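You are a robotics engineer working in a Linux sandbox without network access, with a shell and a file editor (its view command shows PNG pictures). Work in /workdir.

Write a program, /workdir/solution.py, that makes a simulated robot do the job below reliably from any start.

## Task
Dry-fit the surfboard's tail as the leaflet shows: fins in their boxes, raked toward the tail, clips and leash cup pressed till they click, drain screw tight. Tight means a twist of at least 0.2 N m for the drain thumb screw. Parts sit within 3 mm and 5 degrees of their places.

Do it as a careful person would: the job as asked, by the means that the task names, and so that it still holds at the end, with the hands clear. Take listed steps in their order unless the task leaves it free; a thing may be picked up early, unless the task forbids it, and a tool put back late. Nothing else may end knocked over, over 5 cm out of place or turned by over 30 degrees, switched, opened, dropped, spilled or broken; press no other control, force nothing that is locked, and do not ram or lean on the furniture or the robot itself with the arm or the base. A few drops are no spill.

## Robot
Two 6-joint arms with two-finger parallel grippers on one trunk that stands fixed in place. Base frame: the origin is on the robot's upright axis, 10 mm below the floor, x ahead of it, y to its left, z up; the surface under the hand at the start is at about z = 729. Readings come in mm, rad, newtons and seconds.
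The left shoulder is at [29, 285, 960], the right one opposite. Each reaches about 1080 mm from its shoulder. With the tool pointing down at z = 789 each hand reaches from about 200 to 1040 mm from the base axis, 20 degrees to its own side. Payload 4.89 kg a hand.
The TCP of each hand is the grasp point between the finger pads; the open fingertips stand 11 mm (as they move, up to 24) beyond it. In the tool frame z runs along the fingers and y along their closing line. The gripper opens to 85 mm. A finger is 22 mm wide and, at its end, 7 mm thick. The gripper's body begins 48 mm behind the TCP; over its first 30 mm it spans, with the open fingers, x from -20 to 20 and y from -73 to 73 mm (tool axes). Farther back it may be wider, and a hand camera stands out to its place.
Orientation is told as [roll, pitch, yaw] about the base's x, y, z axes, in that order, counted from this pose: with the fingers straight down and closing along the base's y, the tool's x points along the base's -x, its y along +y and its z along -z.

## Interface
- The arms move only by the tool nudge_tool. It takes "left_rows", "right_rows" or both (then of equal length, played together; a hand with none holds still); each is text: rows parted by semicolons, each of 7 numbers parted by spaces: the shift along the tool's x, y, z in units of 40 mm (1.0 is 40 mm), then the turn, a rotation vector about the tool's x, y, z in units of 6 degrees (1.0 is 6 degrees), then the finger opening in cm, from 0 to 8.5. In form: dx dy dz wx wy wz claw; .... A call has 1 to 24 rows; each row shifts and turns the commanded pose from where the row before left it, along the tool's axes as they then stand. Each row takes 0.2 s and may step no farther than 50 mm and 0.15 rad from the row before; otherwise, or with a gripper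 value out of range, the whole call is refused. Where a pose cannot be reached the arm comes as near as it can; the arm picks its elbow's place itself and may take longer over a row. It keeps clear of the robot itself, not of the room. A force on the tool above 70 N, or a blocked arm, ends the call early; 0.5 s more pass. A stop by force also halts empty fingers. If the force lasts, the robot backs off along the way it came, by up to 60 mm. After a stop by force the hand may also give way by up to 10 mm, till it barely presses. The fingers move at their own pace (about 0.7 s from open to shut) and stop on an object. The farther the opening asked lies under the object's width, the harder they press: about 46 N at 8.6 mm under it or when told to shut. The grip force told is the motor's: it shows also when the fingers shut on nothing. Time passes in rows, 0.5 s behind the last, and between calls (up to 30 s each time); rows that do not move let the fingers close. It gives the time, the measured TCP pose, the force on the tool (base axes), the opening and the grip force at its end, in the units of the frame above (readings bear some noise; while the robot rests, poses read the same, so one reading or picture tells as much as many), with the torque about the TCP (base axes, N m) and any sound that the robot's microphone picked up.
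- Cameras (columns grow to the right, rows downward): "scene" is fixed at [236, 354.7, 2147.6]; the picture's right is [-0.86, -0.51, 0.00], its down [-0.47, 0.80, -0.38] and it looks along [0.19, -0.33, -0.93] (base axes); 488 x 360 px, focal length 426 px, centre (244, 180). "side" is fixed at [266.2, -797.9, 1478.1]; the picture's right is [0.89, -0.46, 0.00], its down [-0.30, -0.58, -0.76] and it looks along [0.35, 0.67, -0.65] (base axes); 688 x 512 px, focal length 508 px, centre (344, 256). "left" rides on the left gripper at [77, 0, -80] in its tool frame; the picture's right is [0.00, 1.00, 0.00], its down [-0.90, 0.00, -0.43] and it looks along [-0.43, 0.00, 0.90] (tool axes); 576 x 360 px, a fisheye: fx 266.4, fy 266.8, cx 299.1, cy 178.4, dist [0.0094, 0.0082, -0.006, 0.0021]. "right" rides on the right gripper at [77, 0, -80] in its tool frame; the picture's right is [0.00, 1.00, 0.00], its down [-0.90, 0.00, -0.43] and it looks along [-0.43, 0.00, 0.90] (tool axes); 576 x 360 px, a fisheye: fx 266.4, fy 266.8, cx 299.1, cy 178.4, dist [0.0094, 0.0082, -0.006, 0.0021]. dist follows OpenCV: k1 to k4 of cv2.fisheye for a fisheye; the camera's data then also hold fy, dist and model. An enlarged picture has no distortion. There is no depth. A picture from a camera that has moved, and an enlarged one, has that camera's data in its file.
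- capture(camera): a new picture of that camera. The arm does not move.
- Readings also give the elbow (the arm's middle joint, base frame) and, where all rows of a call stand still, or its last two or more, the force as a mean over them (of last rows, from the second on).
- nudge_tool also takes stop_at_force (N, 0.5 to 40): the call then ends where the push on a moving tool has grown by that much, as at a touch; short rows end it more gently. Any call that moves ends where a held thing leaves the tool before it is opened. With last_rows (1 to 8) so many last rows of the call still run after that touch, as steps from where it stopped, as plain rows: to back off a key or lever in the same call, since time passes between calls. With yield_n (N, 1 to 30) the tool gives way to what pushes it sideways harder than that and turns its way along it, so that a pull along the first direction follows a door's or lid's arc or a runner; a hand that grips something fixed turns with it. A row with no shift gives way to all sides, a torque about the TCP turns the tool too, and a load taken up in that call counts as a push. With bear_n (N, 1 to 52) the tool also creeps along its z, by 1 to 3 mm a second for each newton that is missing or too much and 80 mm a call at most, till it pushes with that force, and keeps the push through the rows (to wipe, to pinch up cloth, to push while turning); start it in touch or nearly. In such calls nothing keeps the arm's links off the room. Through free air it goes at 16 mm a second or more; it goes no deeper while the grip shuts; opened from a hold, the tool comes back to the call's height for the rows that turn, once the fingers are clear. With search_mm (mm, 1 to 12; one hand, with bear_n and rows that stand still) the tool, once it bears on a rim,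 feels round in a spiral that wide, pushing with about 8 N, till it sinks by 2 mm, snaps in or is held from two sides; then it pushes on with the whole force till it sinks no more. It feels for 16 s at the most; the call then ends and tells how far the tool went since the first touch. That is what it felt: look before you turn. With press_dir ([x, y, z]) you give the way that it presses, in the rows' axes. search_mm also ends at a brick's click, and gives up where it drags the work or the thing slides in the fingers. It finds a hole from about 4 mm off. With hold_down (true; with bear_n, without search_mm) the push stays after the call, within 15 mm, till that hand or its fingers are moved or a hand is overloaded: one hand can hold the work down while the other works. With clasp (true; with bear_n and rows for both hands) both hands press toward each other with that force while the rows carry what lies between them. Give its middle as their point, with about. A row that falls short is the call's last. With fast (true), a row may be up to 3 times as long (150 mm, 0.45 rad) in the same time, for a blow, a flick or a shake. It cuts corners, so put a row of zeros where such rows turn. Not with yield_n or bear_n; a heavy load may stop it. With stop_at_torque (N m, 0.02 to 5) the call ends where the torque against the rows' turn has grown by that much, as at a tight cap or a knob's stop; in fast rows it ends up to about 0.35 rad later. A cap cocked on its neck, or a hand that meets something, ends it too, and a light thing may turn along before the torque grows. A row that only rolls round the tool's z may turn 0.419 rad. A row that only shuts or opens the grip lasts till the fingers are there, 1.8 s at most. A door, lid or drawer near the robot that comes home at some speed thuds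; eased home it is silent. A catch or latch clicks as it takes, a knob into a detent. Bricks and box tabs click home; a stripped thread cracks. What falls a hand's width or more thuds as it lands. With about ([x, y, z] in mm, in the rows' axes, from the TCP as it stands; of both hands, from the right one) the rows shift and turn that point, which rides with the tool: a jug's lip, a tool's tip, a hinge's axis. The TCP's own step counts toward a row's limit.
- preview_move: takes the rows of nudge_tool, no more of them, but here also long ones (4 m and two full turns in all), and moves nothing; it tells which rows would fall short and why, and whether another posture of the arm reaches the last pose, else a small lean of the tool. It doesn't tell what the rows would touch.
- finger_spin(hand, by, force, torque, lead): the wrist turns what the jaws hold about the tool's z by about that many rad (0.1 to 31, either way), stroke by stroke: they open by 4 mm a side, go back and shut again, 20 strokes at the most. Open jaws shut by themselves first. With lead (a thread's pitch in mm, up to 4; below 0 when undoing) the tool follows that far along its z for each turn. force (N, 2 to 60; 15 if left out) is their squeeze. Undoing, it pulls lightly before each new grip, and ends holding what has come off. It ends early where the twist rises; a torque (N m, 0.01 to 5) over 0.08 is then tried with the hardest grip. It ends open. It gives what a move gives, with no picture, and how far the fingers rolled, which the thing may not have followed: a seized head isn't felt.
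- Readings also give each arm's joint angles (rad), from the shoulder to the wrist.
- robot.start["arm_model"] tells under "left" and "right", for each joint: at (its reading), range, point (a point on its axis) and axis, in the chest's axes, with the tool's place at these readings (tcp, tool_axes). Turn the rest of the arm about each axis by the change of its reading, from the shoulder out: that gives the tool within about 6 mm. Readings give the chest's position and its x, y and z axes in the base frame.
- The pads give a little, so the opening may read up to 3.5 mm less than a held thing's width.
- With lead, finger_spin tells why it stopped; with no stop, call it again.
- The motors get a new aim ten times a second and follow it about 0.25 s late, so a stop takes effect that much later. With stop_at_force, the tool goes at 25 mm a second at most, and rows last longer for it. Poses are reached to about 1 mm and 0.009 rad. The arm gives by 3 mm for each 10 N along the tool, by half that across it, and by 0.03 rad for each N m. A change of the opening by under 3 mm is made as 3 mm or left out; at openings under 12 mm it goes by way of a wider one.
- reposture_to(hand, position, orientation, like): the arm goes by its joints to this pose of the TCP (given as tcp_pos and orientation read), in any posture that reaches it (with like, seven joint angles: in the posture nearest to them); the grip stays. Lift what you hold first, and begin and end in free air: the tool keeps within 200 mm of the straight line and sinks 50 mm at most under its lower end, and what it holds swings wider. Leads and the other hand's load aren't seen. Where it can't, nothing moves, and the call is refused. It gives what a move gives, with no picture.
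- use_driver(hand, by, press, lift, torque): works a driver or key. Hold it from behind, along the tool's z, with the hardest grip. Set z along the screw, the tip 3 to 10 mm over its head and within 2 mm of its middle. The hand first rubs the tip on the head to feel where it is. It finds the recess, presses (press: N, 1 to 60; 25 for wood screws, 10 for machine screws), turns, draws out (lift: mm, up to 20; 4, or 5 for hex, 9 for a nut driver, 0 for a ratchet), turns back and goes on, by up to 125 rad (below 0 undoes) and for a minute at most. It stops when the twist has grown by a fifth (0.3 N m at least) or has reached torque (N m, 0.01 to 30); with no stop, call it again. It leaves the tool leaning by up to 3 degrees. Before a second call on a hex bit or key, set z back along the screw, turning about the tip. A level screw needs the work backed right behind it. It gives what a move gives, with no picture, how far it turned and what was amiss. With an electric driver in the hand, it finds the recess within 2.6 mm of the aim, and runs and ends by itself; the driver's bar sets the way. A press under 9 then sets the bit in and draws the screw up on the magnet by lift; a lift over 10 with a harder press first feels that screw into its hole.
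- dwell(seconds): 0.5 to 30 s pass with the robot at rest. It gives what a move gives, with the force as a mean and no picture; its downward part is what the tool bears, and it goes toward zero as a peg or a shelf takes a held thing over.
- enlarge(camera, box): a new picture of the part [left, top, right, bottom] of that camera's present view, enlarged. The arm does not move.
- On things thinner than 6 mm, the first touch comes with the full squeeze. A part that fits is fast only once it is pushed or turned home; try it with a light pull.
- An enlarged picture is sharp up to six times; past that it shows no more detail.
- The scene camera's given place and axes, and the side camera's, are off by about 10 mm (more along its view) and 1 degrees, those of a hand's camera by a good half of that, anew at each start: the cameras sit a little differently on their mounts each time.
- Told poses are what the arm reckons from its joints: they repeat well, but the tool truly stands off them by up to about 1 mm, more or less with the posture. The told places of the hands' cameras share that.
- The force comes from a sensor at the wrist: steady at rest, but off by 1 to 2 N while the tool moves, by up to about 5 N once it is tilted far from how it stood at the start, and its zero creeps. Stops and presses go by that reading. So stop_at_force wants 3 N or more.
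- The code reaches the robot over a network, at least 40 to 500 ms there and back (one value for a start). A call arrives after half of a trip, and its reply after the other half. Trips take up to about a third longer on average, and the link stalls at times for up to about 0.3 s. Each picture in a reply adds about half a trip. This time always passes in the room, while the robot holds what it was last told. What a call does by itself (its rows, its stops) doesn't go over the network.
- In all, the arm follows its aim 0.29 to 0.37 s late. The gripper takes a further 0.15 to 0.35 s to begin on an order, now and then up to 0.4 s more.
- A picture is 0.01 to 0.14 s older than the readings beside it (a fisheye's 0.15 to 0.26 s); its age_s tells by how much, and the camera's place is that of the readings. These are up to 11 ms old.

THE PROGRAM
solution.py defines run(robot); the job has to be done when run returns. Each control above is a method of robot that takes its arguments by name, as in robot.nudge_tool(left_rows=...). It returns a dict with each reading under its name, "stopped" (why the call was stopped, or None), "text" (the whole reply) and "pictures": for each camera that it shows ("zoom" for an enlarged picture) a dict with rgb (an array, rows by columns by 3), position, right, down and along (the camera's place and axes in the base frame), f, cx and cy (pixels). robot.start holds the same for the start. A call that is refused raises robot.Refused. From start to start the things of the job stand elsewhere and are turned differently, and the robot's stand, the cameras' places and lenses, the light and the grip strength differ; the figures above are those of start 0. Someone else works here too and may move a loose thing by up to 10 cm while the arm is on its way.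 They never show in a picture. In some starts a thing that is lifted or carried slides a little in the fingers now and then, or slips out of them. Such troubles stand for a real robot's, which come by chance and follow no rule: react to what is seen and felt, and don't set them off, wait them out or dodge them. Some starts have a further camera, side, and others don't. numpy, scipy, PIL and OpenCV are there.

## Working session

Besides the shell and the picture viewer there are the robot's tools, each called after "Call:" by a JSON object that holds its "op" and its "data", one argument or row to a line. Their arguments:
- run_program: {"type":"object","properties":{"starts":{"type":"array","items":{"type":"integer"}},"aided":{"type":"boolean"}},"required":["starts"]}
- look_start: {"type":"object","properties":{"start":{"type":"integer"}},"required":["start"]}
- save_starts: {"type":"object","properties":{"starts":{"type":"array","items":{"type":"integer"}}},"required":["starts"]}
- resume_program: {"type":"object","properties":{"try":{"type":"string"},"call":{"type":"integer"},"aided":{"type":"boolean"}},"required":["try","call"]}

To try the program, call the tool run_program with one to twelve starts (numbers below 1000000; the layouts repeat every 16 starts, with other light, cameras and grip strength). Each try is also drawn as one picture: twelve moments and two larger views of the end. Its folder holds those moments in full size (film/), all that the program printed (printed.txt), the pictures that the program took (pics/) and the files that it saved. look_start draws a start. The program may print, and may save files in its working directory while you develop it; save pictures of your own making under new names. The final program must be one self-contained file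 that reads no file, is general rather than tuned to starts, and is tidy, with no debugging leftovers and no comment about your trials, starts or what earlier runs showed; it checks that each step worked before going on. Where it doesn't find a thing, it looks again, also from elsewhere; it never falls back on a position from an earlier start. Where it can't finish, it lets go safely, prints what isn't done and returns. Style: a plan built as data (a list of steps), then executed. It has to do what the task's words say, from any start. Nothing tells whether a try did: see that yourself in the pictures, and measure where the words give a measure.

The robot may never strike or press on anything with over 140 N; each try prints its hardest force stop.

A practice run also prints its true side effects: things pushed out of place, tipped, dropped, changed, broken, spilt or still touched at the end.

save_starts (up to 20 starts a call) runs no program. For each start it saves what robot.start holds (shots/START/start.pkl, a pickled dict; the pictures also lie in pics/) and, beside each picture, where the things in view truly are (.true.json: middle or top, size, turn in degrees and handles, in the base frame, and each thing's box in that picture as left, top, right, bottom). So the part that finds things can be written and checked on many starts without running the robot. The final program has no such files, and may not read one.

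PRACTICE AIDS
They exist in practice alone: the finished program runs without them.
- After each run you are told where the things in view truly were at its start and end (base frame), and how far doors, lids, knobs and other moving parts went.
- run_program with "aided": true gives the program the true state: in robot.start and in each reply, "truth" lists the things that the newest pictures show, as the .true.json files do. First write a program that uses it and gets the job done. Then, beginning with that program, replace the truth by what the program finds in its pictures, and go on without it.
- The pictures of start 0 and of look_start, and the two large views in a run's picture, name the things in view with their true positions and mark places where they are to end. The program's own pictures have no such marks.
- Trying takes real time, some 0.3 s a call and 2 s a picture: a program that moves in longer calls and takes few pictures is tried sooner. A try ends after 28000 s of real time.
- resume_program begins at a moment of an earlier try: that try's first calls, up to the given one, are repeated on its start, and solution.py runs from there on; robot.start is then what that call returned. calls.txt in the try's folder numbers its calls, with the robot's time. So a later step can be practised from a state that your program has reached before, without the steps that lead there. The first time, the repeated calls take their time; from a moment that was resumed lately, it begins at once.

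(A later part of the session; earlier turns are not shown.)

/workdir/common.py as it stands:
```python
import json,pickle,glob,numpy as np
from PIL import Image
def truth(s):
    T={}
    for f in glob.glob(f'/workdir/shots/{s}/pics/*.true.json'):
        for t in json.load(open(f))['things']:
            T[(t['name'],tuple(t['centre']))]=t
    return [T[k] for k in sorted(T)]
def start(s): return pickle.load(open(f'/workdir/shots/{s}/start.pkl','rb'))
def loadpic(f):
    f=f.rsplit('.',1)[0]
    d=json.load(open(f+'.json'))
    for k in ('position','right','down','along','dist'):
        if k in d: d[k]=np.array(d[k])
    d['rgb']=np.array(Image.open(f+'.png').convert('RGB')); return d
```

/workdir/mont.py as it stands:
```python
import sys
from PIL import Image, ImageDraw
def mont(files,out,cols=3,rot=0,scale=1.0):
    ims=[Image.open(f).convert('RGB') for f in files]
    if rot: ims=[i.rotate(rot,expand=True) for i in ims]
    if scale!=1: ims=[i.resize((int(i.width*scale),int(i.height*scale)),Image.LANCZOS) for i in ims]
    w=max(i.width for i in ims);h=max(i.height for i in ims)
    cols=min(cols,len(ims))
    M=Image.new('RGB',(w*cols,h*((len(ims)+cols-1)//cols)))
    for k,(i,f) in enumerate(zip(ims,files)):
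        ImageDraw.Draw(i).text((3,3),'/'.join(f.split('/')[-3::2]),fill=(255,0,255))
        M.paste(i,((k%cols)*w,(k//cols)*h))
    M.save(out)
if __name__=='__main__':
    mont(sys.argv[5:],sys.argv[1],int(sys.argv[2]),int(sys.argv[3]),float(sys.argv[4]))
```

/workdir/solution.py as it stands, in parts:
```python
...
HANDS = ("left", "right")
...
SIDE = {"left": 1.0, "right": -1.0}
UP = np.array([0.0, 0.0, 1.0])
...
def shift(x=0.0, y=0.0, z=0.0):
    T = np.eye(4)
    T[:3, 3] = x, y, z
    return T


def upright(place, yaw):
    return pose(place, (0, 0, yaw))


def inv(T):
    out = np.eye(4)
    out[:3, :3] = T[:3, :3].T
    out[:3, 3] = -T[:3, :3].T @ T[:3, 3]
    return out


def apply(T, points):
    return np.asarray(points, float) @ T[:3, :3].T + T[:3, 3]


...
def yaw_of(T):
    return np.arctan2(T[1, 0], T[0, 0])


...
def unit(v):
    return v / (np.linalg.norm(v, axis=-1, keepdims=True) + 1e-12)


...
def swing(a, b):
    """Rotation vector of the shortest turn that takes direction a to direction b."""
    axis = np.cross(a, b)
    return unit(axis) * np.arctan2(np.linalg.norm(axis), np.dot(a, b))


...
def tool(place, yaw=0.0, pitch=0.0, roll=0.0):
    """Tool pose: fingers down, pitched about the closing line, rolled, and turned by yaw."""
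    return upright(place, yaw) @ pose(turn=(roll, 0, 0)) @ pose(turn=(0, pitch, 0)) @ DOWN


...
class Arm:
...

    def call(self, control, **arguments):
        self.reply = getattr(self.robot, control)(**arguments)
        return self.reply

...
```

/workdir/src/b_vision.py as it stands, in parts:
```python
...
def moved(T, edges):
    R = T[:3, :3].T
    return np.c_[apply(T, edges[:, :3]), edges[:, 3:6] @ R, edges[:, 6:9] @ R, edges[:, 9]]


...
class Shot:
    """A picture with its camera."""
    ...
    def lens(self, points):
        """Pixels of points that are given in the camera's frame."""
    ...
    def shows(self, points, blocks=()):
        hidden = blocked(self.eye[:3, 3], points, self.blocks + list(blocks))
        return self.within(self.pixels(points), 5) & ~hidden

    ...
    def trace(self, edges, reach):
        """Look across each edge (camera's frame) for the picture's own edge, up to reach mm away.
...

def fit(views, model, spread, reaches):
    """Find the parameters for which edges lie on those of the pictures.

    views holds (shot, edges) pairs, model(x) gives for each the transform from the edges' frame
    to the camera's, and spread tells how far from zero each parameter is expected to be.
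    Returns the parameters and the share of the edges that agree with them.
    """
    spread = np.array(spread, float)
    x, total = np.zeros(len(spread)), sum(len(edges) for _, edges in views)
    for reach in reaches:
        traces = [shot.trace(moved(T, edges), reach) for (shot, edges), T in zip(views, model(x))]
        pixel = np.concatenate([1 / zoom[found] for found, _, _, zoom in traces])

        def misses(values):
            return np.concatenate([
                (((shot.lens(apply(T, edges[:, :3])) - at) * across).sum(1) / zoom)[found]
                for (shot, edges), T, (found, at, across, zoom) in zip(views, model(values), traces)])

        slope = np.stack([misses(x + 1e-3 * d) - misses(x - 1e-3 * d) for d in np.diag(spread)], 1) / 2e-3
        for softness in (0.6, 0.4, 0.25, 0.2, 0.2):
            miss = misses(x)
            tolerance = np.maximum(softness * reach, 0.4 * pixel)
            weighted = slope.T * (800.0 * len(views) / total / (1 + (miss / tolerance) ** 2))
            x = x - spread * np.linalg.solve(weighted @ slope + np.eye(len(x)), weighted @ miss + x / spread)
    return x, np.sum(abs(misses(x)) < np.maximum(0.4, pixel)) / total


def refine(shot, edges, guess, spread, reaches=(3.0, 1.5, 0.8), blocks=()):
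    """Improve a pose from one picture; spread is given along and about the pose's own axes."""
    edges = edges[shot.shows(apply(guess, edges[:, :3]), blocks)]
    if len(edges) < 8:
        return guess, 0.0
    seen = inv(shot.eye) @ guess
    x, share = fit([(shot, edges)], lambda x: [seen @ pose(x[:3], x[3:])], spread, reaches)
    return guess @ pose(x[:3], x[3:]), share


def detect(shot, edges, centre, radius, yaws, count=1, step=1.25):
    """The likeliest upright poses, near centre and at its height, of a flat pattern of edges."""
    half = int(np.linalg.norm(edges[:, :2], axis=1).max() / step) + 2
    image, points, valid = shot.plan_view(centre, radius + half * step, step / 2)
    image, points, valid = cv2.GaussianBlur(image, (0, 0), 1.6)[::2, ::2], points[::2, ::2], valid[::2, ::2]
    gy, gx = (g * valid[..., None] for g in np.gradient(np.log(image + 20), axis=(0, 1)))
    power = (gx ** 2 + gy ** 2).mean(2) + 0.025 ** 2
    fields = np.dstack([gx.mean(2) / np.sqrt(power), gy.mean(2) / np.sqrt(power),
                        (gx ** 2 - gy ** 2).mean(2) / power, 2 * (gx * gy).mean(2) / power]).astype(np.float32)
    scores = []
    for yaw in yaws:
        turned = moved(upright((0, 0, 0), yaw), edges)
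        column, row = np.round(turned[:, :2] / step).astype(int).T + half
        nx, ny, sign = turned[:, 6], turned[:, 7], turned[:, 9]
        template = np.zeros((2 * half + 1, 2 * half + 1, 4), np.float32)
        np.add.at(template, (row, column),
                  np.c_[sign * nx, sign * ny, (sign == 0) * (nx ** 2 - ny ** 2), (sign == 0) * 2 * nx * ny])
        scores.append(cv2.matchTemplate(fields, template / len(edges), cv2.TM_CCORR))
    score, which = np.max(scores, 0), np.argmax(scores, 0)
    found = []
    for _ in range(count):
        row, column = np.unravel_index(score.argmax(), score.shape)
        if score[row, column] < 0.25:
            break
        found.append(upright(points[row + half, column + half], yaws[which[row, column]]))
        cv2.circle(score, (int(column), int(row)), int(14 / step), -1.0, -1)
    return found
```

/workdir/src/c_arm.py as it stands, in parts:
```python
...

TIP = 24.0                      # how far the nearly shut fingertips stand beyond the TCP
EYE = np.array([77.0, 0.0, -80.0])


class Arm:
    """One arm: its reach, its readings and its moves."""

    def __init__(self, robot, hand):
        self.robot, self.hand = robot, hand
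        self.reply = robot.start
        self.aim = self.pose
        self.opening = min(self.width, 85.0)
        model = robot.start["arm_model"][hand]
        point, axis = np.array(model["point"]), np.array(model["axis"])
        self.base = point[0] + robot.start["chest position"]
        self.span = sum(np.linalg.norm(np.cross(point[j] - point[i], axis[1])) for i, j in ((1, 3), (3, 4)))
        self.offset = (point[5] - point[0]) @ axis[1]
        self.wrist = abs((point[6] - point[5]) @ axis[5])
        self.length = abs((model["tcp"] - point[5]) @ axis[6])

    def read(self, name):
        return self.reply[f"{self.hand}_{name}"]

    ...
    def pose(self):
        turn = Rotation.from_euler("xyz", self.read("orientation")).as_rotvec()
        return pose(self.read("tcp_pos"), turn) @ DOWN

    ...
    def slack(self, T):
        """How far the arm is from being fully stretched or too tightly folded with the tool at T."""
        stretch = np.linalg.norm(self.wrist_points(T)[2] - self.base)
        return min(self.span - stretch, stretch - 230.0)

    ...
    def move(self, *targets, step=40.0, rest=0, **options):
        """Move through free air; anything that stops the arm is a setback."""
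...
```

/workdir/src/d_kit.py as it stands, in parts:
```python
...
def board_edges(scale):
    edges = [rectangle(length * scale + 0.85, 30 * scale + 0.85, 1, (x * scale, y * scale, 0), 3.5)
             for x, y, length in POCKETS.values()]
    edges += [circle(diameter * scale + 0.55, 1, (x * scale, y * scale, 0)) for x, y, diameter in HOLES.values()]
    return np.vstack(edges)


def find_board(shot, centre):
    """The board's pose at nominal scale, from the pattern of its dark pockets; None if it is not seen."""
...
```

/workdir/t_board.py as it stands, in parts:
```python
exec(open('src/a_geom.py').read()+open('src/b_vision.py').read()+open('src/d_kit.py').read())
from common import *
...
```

View /workdir/v/m.png

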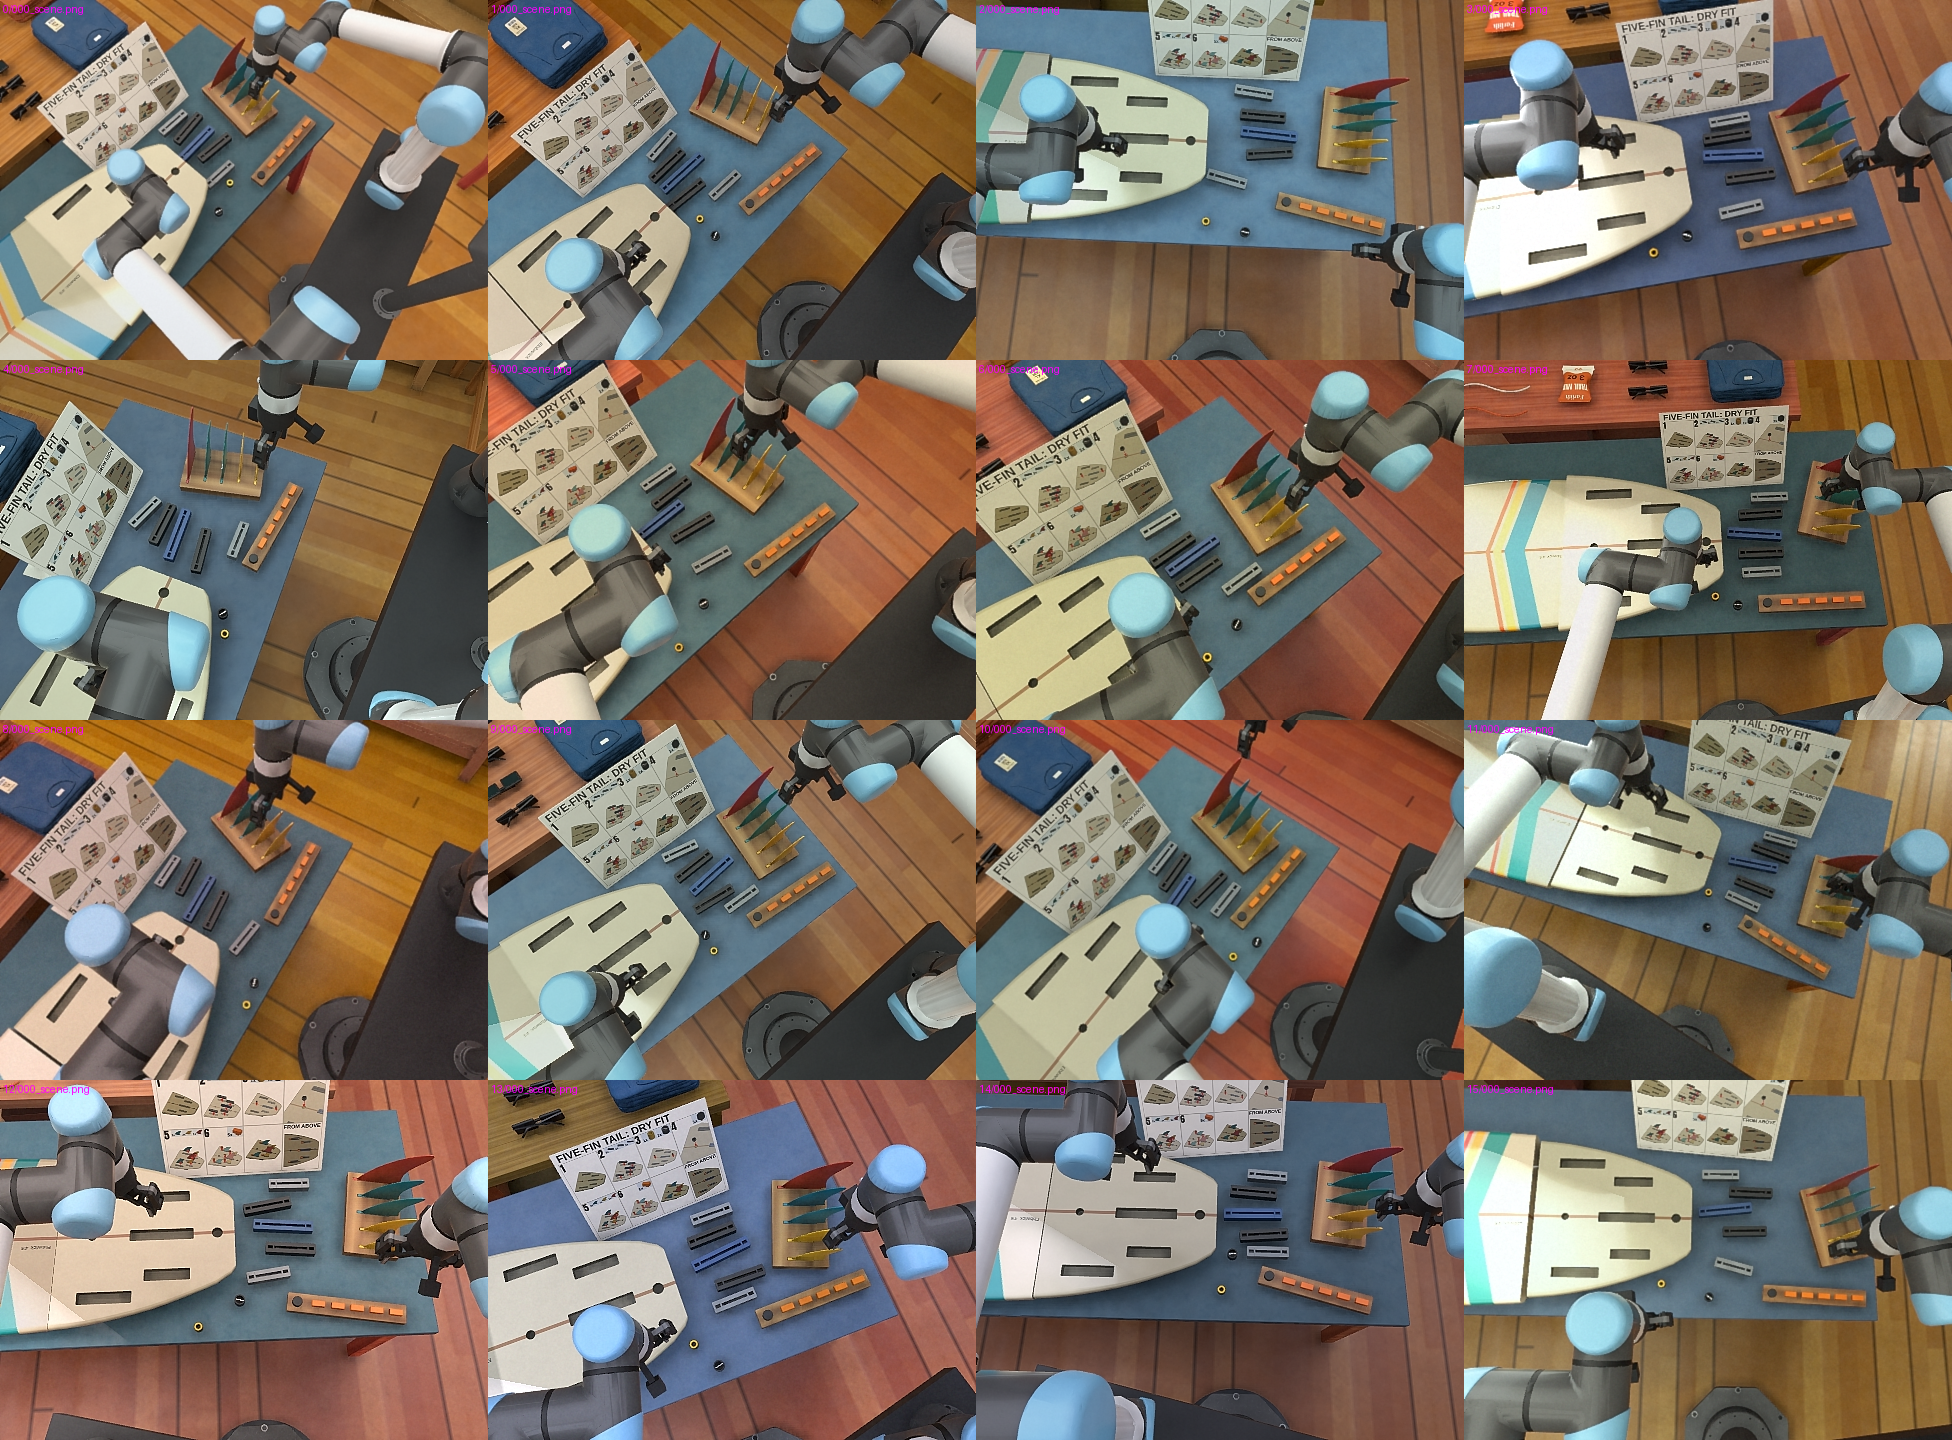

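View /workdir/v/m2.png

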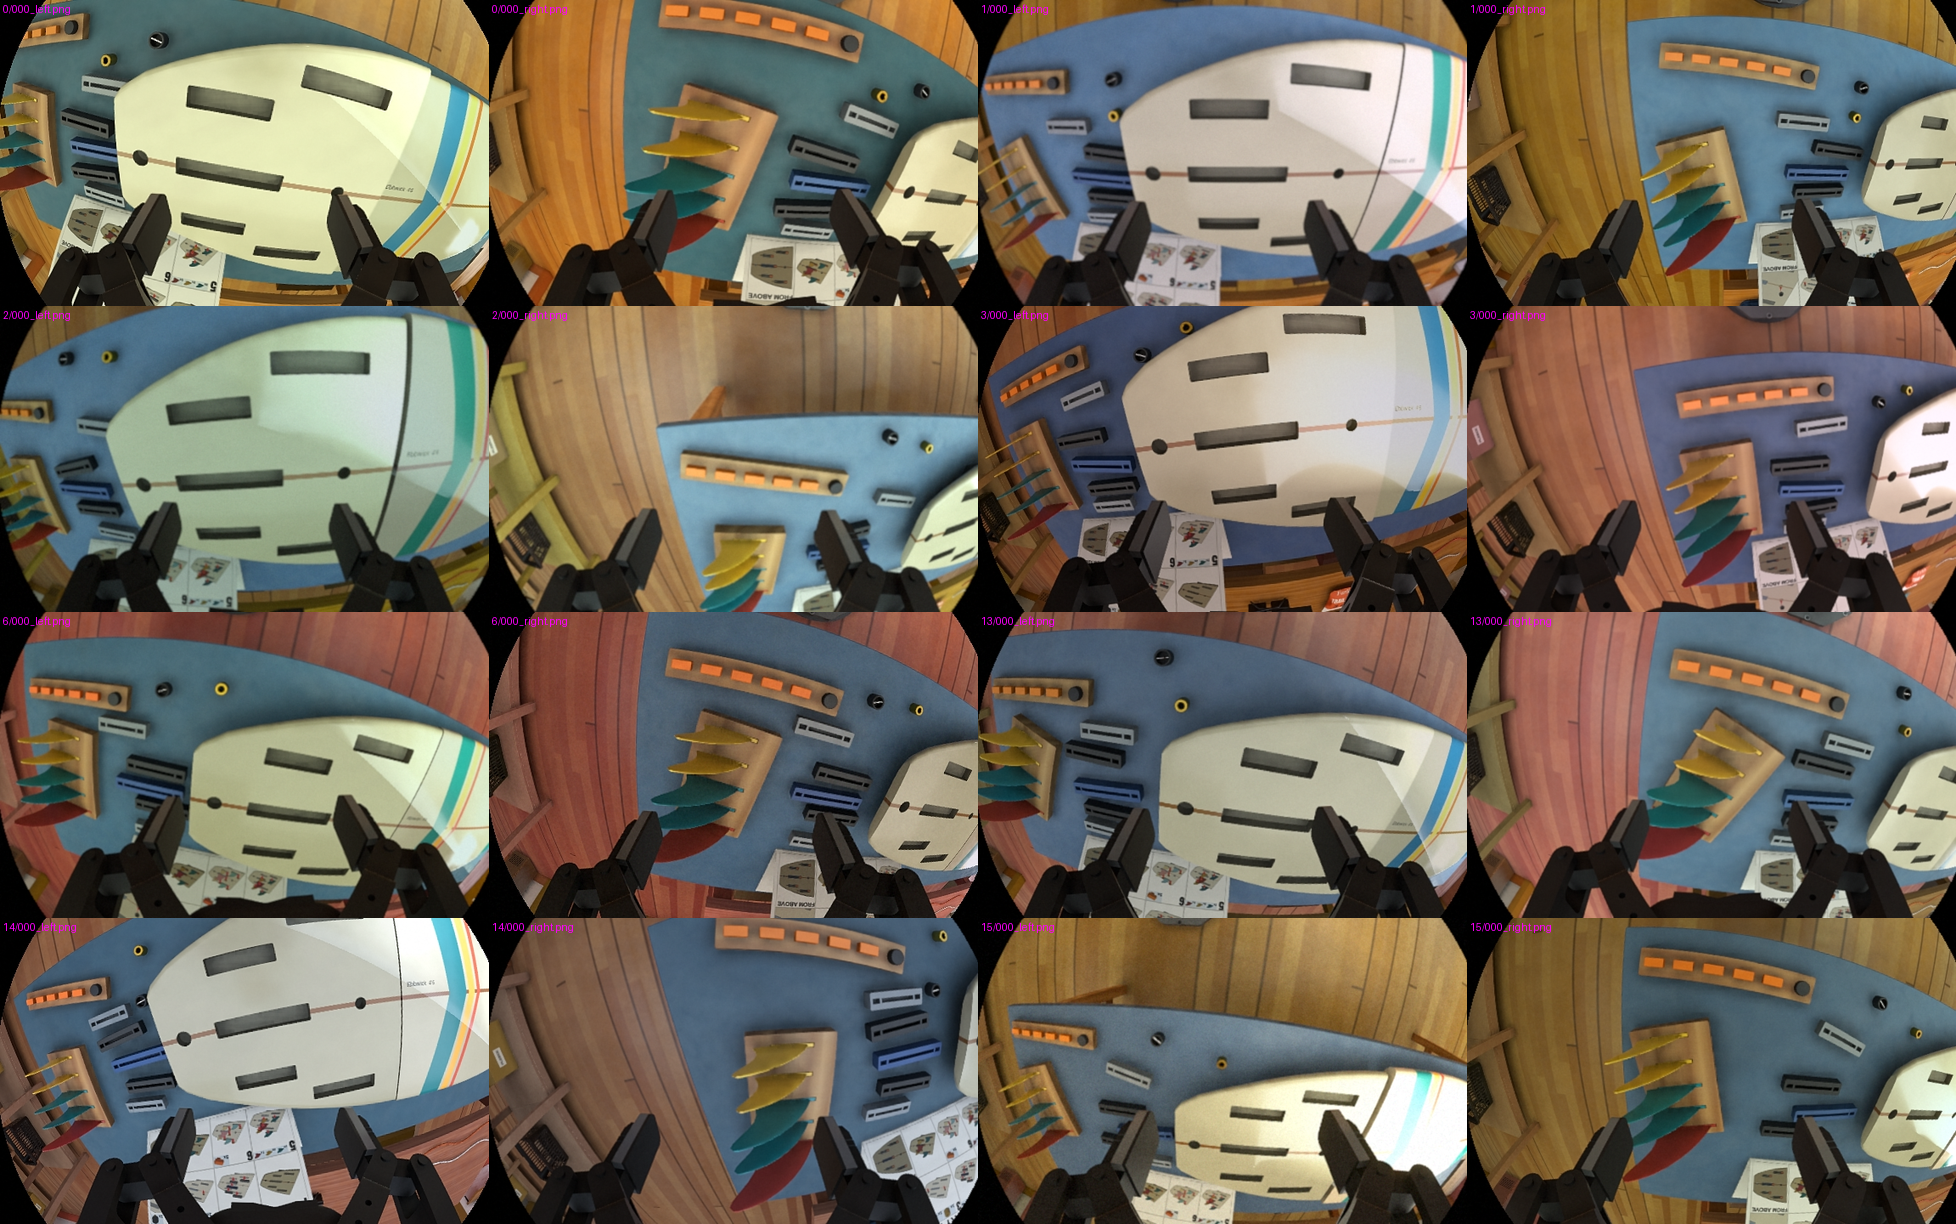

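```bash
cd /workdir && df -h . | tail -1 && python3 - <<'E'
from common import *
np.set_printoptions(precision=2,suppress=True,linewidth=200)
m=start(0)['arm_model']['left']
for k in m: print(k,np.array(m[k]).tolist())
print(truth(0)[0]); print([ (t['name'],t['centre'],t['size']) for t in truth(0) if 'fin' in t['name'] and 'box' not in t['name']])
E
python3 mont.py v/m.png 5 0 0.66 $(for i in 005 008 010 013 015 018 020 023 025 028 030 033 035 038 041; do echo runs/007_start0/pics/${i}_zoom.png; done); ls runs/008_start0/pics | grep png | tr '\n' ' '
```

```text
/dev/vda        252G  1.7G   80G   3% /
at [0.22375, 0.28047, 0.0, 1.52088, 1.80101, 1.57149, 0.2248]
range [[-2.96706, 2.96706], [-1.65806, 1.95477], [0.0, 0.0], [0.03491, 2.86234], [-1.15192, 4.76475], [-2.96706, 2.96706], [-3.05433, 3.05433]]
point [[60.0, 420.0, 0.0], [29.4, 285.4, 0.0], [29.4, 285.4, 0.0], [173.2, 387.1, 408.4], [545.3, 302.4, 318.8], [517.1, 178.5, 318.8], [614.6, 156.4, 218.8]]
axis [[0.0, 0.0, -1.0], [0.2219, 0.9751, 0.0], [0.0, 0.0, 0.0], [0.2219, 0.9751, 0.0], [-0.2219, -0.9751, 0.0], [0.9751, -0.2219, -0.0004], [0.0003, -0.0008, 1.0]]
slides [False, False, False, False, False, False, False]
tcp [614.5, 156.5, 76.7]
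tool_axes [[-1.0, -0.0011, 0.0003], [-0.0011, 1.0, 0.0008], [-0.0003, 0.0008, -1.0]]
{'name': 'drain collar', 'centre': [534.0, -110.0, 742.0], 'size': [23.0, 23.0, 25.0], 'yaw': -125.0, 'tilt': 0, 'foot_top_z': [730.0, 754.0], 'box': [117, 61, 140, 80]}
[('keel fin', [767.0, -476.0, 829.0], [182.0, 7.0, 171.0]), ('large side fin', [665.0, -442.0, 809.0], [154.0, 7.0, 132.0]), ('large side fin', [716.0, -460.0, 809.0], [154.0, 7.0, 132.0]), ('small side fin', [563.0, -405.0, 799.0], [131.0, 7.0, 111.0]), ('small side fin', [614.0, -423.0, 799.0], [131.0, 7.0, 111.0])]
000_left.png 000_right.png 000_scene.png 000_side.png 004_zoom.png 007_zoom.png 009_zoom.png 020_left.png 021_zoom.png 024_left.png 025_zoom.png 026_zoom.png 041_left.png 042_zoom.png 044_left.png 045_zoom.png 047_zoom.png 062_left.png 063_zoom.png 065_left.png 066_zoom.png 067_zoom.png 082_left.png 083_zoom.png 086_left.png 087_zoom.png 088_zoom.png 
```

View /workdir/v/m.png

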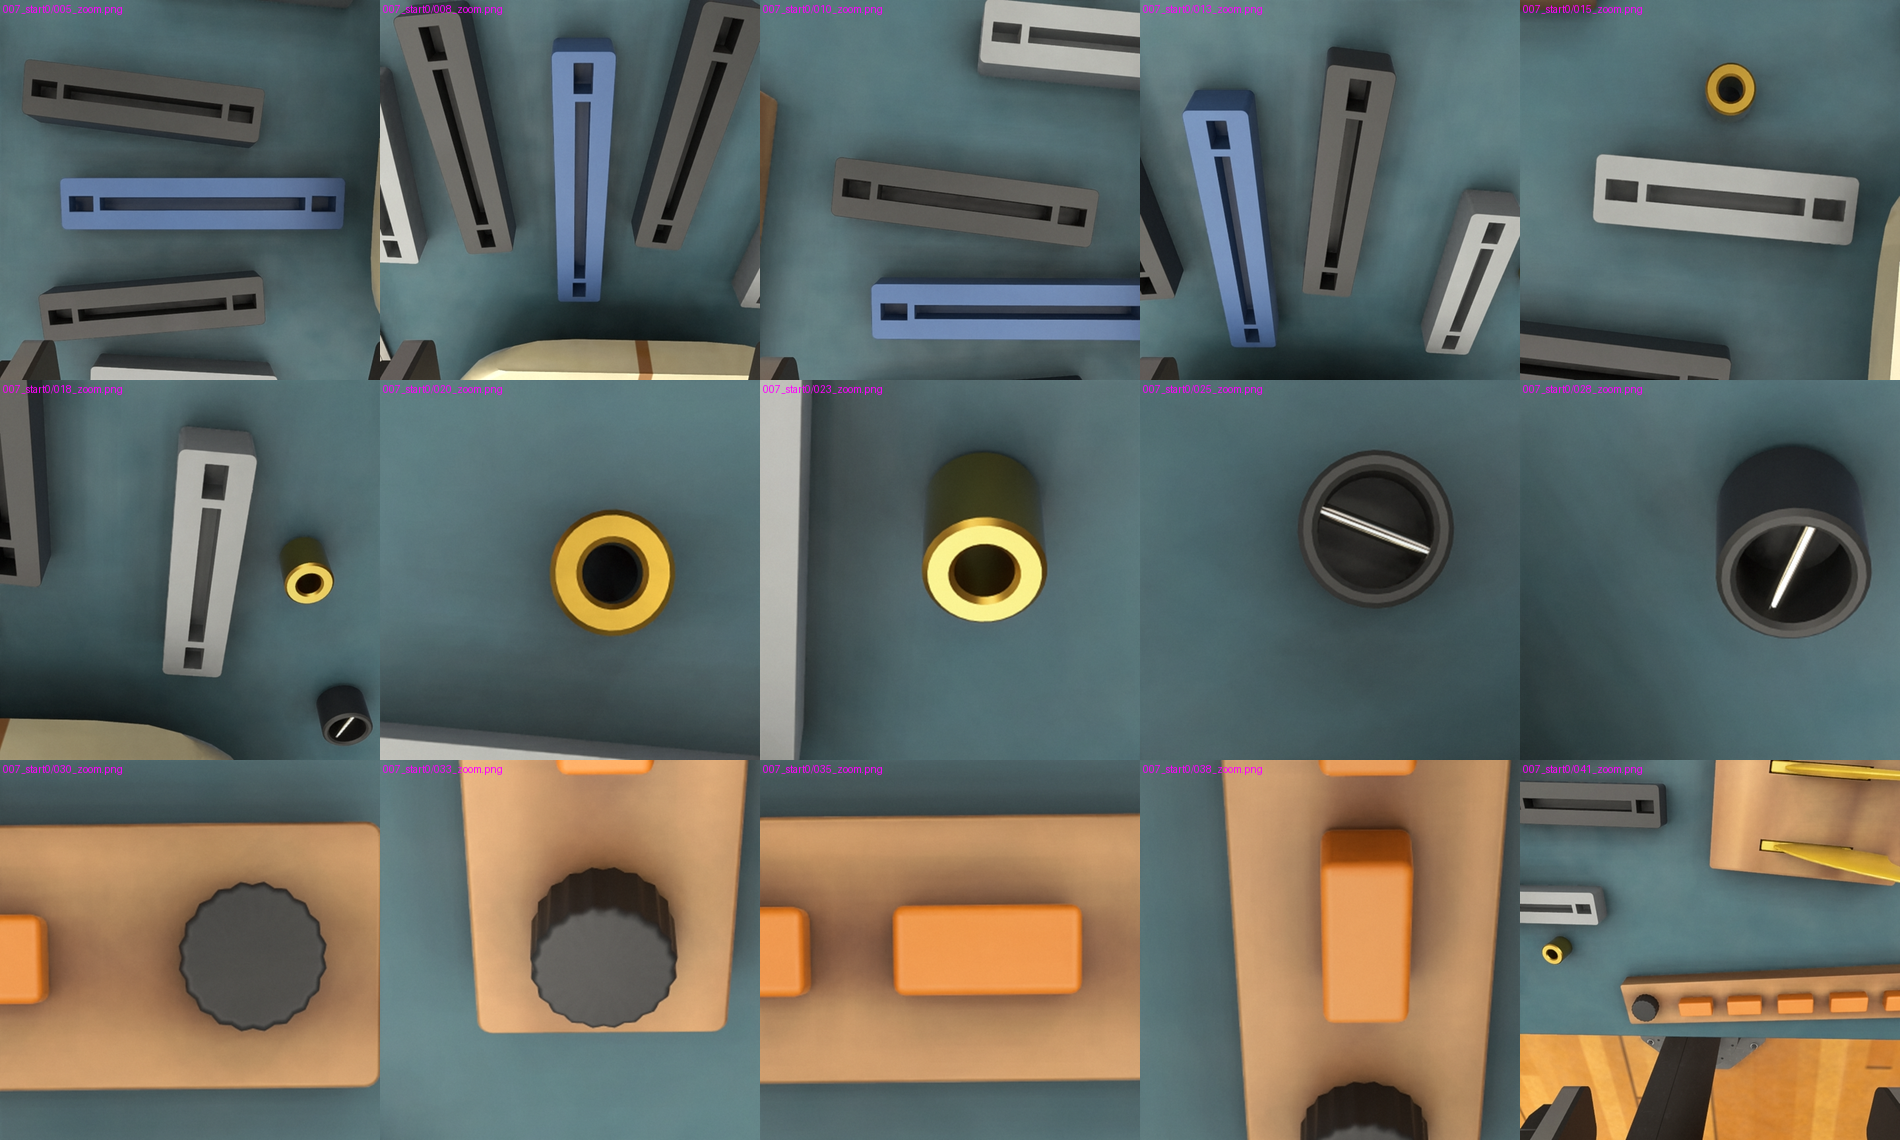

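```bash
cd /workdir && mkdir -p old && cp -r src old/src0 && git init -q . 2>/dev/null; printf 'runs\nshots\nv\npics\nstart0\nold\n*.pkl\n' > .gitignore
mv src/c_arm.py src/d_arm.py; mv src/d_kit.py src/c_kit.py
python3 - <<'E'
import re
s=open('src/b_vision.py').read()
a=s.index('def fit(views'); b=s.index('def detect(')
s=s[:a]+'''def refine(shot, edges, guess, spread, reaches=(3.0, 1.5, 0.8), blocks=()):
    """Move a pose till its edges lie on those of the picture.

    spread tells how far off the guess may be, along and about its own axes.
    Returns the pose and the share of the visible edges that agree with it.
    """
    edges = edges[shot.shows(apply(guess, edges[:, :3]), blocks)]
    if len(edges) < 8:
        return guess, 0.0
    seen, spread, x = inv(shot.eye) @ guess, np.array(spread, float), np.zeros(6)
    for reach in reaches:
        found, at, across, zoom = shot.trace(moved(seen @ pose(x[:3], x[3:]), edges), reach)

        def misses(v):
            points = apply(seen @ pose(v[:3], v[3:]), edges[:, :3])
            return (((shot.lens(points) - at) * across).sum(1) / zoom)[found]

        slope = np.stack([misses(x + 1e-3 * d) - misses(x - 1e-3 * d) for d in np.diag(spread)], 1) / 2e-3
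        for softness in (0.6, 0.4, 0.25, 0.2, 0.2):
            miss = misses(x)
            tolerance = np.maximum(softness * reach, 0.4 / zoom[found])
            weighted = slope.T * (800.0 / len(edges) / (1 + (miss / tolerance) ** 2))
            x = x - spread * np.linalg.solve(weighted @ slope + np.eye(6), weighted @ miss + x / spread)
    return guess @ pose(x[:3], x[3:]), np.sum(abs(misses(x)) < np.maximum(0.45, 1 / zoom[found])) / len(edges)


'''+s[b:]
open('src/b_vision.py','w').write(s)

s=open('src/d_arm.py').read()
s=s.replace('''TIP = 24.0                      # how far the nearly shut fingertips stand beyond the TCP
EYE = np.array([77.0, 0.0, -80.0])
''','''TIP = 24.0                      # how far the nearly shut fingertips stand beyond the TCP


def hand_blocks(opening):
    """The gripper as blocks (low corner, high corner) in the tool's frame; the two pads come first."""
    half = opening / 2
    tip = TIP - 56.9 + np.sqrt(57.15 ** 2 - (half - 5.5) ** 2)
    finger = [((-11, half, tip - 37), (11, half + 7, tip)),
              ((-8, half, tip - 39), (8, half + 13.5, tip - 6)),
              ((-19, half / 2, tip - 54), (19, half + 33, tip - 37)),
              ((-20, 0, tip - 69), (20, min(half + 44, 73), tip - 54))]
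    other = [((a[0], -b[1], a[2]), (b[0], -a[1], b[2])) for a, b in finger]
    body = [((-20, -67, -78), (20, 67, -45)), ((-42, -42, -140), (42, 42, -72)),
            ((-60, -25, -135), (60, 25, -98)), ((52, -26, -120), (104, 26, -70))]
    return np.array([block for pair in zip(finger, other) for block in pair] + body, float)
''')
s=s.replace('''        self.opening = min(self.width, 85.0)
''','''        self.opening = min(self.width, 85.0)
        self.mount = np.eye(4)
        self.first_shot = self.develop(robot.start["pictures"][hand])
        self.camera = inv(self.pose) @ self.first_shot.told
''')
s+='''
    def develop(self, picture):
        fingers = [(self.pose, low - 1.5, high + 1.5) for low, high in hand_blocks(self.width)[:9]]
        return Shot(picture, self.mount, self.pose, fingers)

    def shoot(self, points=None):
        """An enlarged picture of the points, or of all that lies clear of the fingers."""
        wide = self.first_shot
        low, high = np.array([wide.centre[0] - 145, 0]), np.array([wide.centre[0] + 145, 290])
        if points is not None:
            pixels = wide.lens(apply(inv(self.pose @ self.camera @ self.mount), points))
            low, high = np.clip([pixels.min(0) - 14, pixels.max(0) + 14], 0, wide.size)
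        side = int(np.clip(max(high - low), 96, min(wide.size)))
        left, top = (int(v) for v in np.clip((low + high - side) / 2, 0, wide.size - side))
        reply = self.robot.enlarge(camera=self.hand, box=[left, top, left + side, top + side])
        return self.develop(reply["pictures"]["zoom"])

    def viewpoint(self, point, distance, yaw=0.0, slant=(0.0, 0.0)):
        """A tool pose whose camera looks down at the point, more aslant where the arm is too short."""
        away = unit((point - self.base) * (1, 1, 0))
        for lean in np.arange(0, 2.0, 0.05):
            ray = unit(np.r_[slant, -1.0] + lean * away)
            T = pose(turn=swing(-UP, ray)) @ tool((0, 0, 0), yaw, 0.3)
            T[:3, 3] = point - distance * max(1.0, lean) * ray - (T @ self.camera)[:3, 3]
            if self.slack(T) > 15:
                break
        return T
'''
open('src/d_arm.py','w').write(s)
E
cat > exp.py <<'E'

import pickle
np.set_printoptions(precision=2,suppress=True,linewidth=160)

def solve_mount(sights, board, scale, spread):
    marks = board_edges(1.0)[::6, :3]
    views = [(shot, marks[shot.shows(apply(T, marks))], T) for shot, T in sights]
    spread = np.r_[[6.0] * 3, [0.012] * 3, spread]
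    def unpack(x):
        x = x * spread
        return pose(x[:3], x[3:6]), board @ pose(x[6:9], x[9:12]), scale + x[12]
    def misses(x):
        mount, T, size = unpack(x)
        return np.concatenate([x] + [
            4 * (shot.lens(apply(inv(shot.told @ mount) @ T, size * points)) - shot.pixels(apply(seen, points))).ravel()
            / np.sqrt(len(points)) for shot, points, seen in views])
    r = least_squares(misses, np.zeros(13))
    return unpack(r.x) + (np.sqrt(2*r.cost/len(sights))/4,)

def sight(shot, board, scale):
    guess = board.copy(); eye = shot.eye[:3, 3]
    guess[:3, 3] = eye + (board[:3, 3] - eye) / scale
    return refine(shot, board_edges(1.0), guess, [10, 10, 10, .03, .03, .03], (16, 8, 4, 2, 1))

def run(robot):
    A = {h: Arm(robot, h) for h in HANDS}; L, R = A['left'], A['right']
    park = lambda a: a.move(tool((400, 680 * SIDE[a.hand], 1120)))
    board = find_board(L.first_shot, np.array([700, 250, 800.])); scale = 1.0
    board, q = sight(L.first_shot, board, scale)
    log = {'cal': [], 'sv': []}
    park(R)
    sights = [(L.first_shot, board)]; b0 = upright(board[:3, 3], yaw_of(board))
    for yaw, slant, d in ((0, (0, 0), 330), (-1.57, (0, -.5), 260), (-1.57, (0, .4), 260), (-1.3, (.5, 0), 200), (1.2, (.2, .2), 260), (0, (.6, 0), 260)):
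        L.move(L.viewpoint(apply(board, (20, 0, 0)), d, yaw, slant), rest=1)
        shot = L.shoot(); T, q = sight(shot, board, scale)
        if q > .6: sights.append((shot, T))
        L.mount, board, scale, e = solve_mount(sights, b0, 1.0, [30, 30, 30, .003, .003, .05, .05])
        log['cal'].append(('left', q, L.mount, board, scale, e))
    print('L', np.array([c[1] for c in log['cal']]), L.mount[:3, 3], board[:3, 3], '%.4f %.2f' % (scale, e))
    table = board[2, 3] - 80 * scale
    def scan(a, pts):
        for x, y in pts:
            a.move(a.viewpoint(np.array([x, y, table]), 370), rest=1)
            s = a.shoot(); s.image = s.image.astype(np.uint8); log['sv'].append((a.hand, s))
    scan(L, [(500, 200)])
    park(L)
    sights = []
    for yaw, slant, d in ((0, (0, 0.2), 330), (1.3, (0, .4), 300), (-.9, (.4, 0), 300)):
        T = R.viewpoint(apply(board, (-40, 30, 0)), d, yaw, slant)
        R.move(*([shift(z=1120 - T[2, 3]) @ T] if not sights else []), T, rest=1)
        shot = R.shoot(); T, q = sight(shot, board, scale)
        sights.append((shot, T))
        R.mount, b, sc, e = solve_mount(sights, board, scale, [.7, .7, .7, .002, .002, .002, .0005])
        log['cal'].append(('right', q, R.mount, b, sc, e))
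    print('R', np.array([c[1] for c in log['cal'][6:]]), R.mount[:3, 3], b[:3, 3], '%.4f %.2f' % (sc, e))
    scan(R, [(520, -50), (780, -50), (780, -330), (520, -330)])
    pickle.dump(log, open('log.pkl', 'wb'))
E
cat src/[a-d]_*.py exp.py > solution.py; python3 -c "exec(open('solution.py').read())"
```

```text
(no output)
```

Call:
{"op": "run_program", "data": {
  "starts": [0,15]
}}

```text
start 0: the program crashed; ended at 30 s after 16 calls; force stops 0; side effects: none; picture: runs/010_start0/film.png
truly, at the start (base frame, mm): long fin box middle [717.0, -176.0, 742.0], turned -99.0 degrees; keel fin middle [767.0, -476.0, 829.0], turned 71.0 degrees; short fin box middle [582.0, -120.0, 742.0], turned -104.0 degrees; small side fin middle [563.0, -405.0, 799.0], turned 71.0 degrees; short fin box middle [836.0, -208.0, 742.0], turned -103.0 degrees; small side fin middle [614.0, -423.0, 799.0], turned 71.0 degrees; medium fin box middle [777.0, -218.0, 742.0], turned -95.0 degrees; large side fin middle [665.0, -442.0, 809.0], turned 71.0 degrees; medium fin box middle [652.0, -201.0, 742.0], turned -106.0 degrees; large side fin middle [716.0, -460.0, 809.0], turned 71.0 degrees; drain collar middle [534.0, -110.0, 742.0], turned -125.0 degrees; lock clip middle [412.0, -450.0, 752.0], turned -99.0 degrees; lock clip middle [421.0, -399.0, 752.0], turned -99.0 degrees; lock clip middle [429.0, -347.0, 752.0], turned -99.0 degrees; lock clip middle [437.0, -296.0, 752.0], turned -99.0 degrees; lock clip middle [445.0, -244.0, 752.0], turned -99.0 degrees
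truly, at the end (base frame, mm): long fin box middle [717.0, -176.0, 742.0], turned -99.0 degrees; keel fin middle [767.0, -476.0, 829.0], turned 71.0 degrees; short fin box middle [582.0, -120.0, 742.0], turned -104.0 degrees; small side fin middle [563.0, -405.0, 799.0], turned 71.0 degrees; short fin box middle [836.0, -208.0, 742.0], turned -103.0 degrees; small side fin middle [614.0, -423.0, 799.0], turned 71.0 degrees; medium fin box middle [777.0, -218.0, 742.0], turned -95.0 degrees; large side fin middle [665.0, -442.0, 809.0], turned 71.0 degrees; medium fin box middle [652.0, -201.0, 742.0], turned -106.0 degrees; large side fin middle [716.0, -460.0, 809.0], turned 71.0 degrees; drain collar middle [534.0, -110.0, 742.0], turned -125.0 degrees; lock clip middle [412.0, -450.0, 752.0], turned -99.0 degrees; lock clip middle [421.0, -399.0, 752.0], turned -99.0 degrees; lock clip middle [429.0, -347.0, 752.0], turned -99.0 degrees; lock clip middle [437.0, -296.0, 752.0], turned -99.0 degrees; lock clip middle [445.0, -244.0, 752.0], turned -99.0 degrees
L [1.   0.98 1.   1.   1.   1.  ] [ 3.66 -0.3   1.32] [727.63 116.82 812.21] 1.0424 0.41
Traceback (most recent call last):
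  File "solution.py", line 521, in run
    R.move(*([shift(z=1120 - T[2, 3]) @ T] if not sights else []), T, rest=1)
    ~~~~~~^^^^^^^^^^^^^^^^^^^^^^^^^^^^^^^^^^^^^^^^^^^^^^^^^^^^^^^^^^^^^^^^^^^
  File "solution.py", line 436, in move
    raise Setback(f"the {self.hand} arm cannot reach that far")
<run_path>.Setback: the right arm cannot reach that far

start 15: the program crashed; ended at 29 s after 16 calls; force stops 0; side effects: none; picture: runs/010_start15/film.png
truly, at the start (base frame, mm): long fin box middle [827.0, -16.0, 736.0], turned -91.0 degrees; keel fin middle [849.0, -339.0, 814.0], turned 96.0 degrees; short fin box middle [657.0, -19.0, 736.0], turned -112.0 degrees; small side fin middle [655.0, -361.0, 787.0], turned 96.0 degrees; short fin box middle [934.0, -16.0, 736.0], turned -97.0 degrees; small side fin middle [704.0, -356.0, 787.0], turned 96.0 degrees; medium fin box middle [871.0, -97.0, 736.0], turned -99.0 degrees; large side fin middle [752.0, -352.0, 796.0], turned 96.0 degrees; medium fin box middle [756.0, -64.0, 736.0], turned -96.0 degrees; large side fin middle [801.0, -346.0, 796.0], turned 96.0 degrees; drain collar middle [632.0, 191.0, 736.0], turned -127.0 degrees; lock clip middle [527.0, -350.0, 745.0], turned -100.0 degrees; lock clip middle [535.0, -304.0, 745.0], turned -100.0 degrees; lock clip middle [543.0, -258.0, 745.0], turned -100.0 degrees; lock clip middle [551.0, -212.0, 745.0], turned -100.0 degrees; lock clip middle [560.0, -165.0, 745.0], turned -100.0 degrees
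truly, at the end (base frame, mm): long fin box middle [827.0, -16.0, 736.0], turned -91.0 degrees; keel fin middle [849.0, -339.0, 814.0], turned 96.0 degrees; short fin box middle [657.0, -19.0, 736.0], turned -112.0 degrees; small side fin middle [655.0, -361.0, 787.0], turned 96.0 degrees; short fin box middle [934.0, -16.0, 736.0], turned -97.0 degrees; small side fin middle [704.0, -356.0, 787.0], turned 96.0 degrees; medium fin box middle [871.0, -97.0, 736.0], turned -99.0 degrees; large side fin middle [752.0, -352.0, 796.0], turned 96.0 degrees; medium fin box middle [756.0, -64.0, 736.0], turned -96.0 degrees; large side fin middle [801.0, -346.0, 796.0], turned 96.0 degrees; drain collar middle [632.0, 191.0, 736.0], turned -127.0 degrees; lock clip middle [527.0, -350.0, 745.0], turned -100.0 degrees; lock clip middle [535.0, -304.0, 745.0], turned -100.0 degrees; lock clip middle [543.0, -258.0, 745.0], turned -100.0 degrees; lock clip middle [551.0, -212.0, 745.0], turned -100.0 degrees; lock clip middle [560.0, -165.0, 745.0], turned -100.0 degrees
L [0.13 0.22 0.18 0.82 1.   1.  ] [-4.44  0.89  3.48] [818.96 262.62 800.19] 0.9383 0.31
Traceback (most recent call last):
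  File "solution.py", line 521, in run
    R.move(*([shift(z=1120 - T[2, 3]) @ T] if not sights else []), T, rest=1)
    ~~~~~~^^^^^^^^^^^^^^^^^^^^^^^^^^^^^^^^^^^^^^^^^^^^^^^^^^^^^^^^^^^^^^^^^^^
  File "solution.py", line 436, in move
    raise Setback(f"the {self.hand} arm cannot reach that far")
<run_path>.Setback: the right arm cannot reach that far
```

```bash
cd /workdir && python3 - <<'E'
s=open('src/d_arm.py').read()
s=s.replace('''    def call(self, control''','''    def drawn_in(self, T, slack):
        """The pose T, brought toward the arm's base as far as is needed to reach it."""
        inward = shift(*unit((self.base - T[:3, 3]) * (1, 1, 0)) * 4)
        while self.slack(T) < slack and self.slack(inward @ T) > self.slack(T):
            T = inward @ T
        return T

    def call(self, control''')
open('src/d_arm.py','w').write(s)
s=open('exp.py').read()
s=s.replace("[shift(z=1120 - T[2, 3]) @ T]","[R.drawn_in(shift(z=1100 - T[2, 3]) @ T, 25)]")
s=s.replace("""    return refine(shot, board_edges(1.0), guess, [10, 10, 10, .03, .03, .03], (16, 8, 4, 2, 1))""","""    guesses = [T for T in (guess, find_board(shot, guess[:3, 3])) if T is not None]
    return max((refine(shot, board_edges(1.0), T, [10, 10, 10, .03, .03, .03], (12, 6, 3, 1.5, 1)) for T in guesses), key=lambda r: r[1])""")
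s=s.replace("sights = [(L.first_shot, board)]; b0 = upright(board[:3, 3], yaw_of(board))","sights = []; board = b0 = upright(board[:3, 3], yaw_of(board))")
s=s.replace("/len(sights))/4","/max(1,len(sights)))/4")
open('exp.py','w').write(s)
E
cat src/[a-d]_*.py exp.py > solution.py; python3 mont.py v/m.png 4 0 0.6 runs/010_start15/pics/*zoom.png
```

```text
(no output)
```

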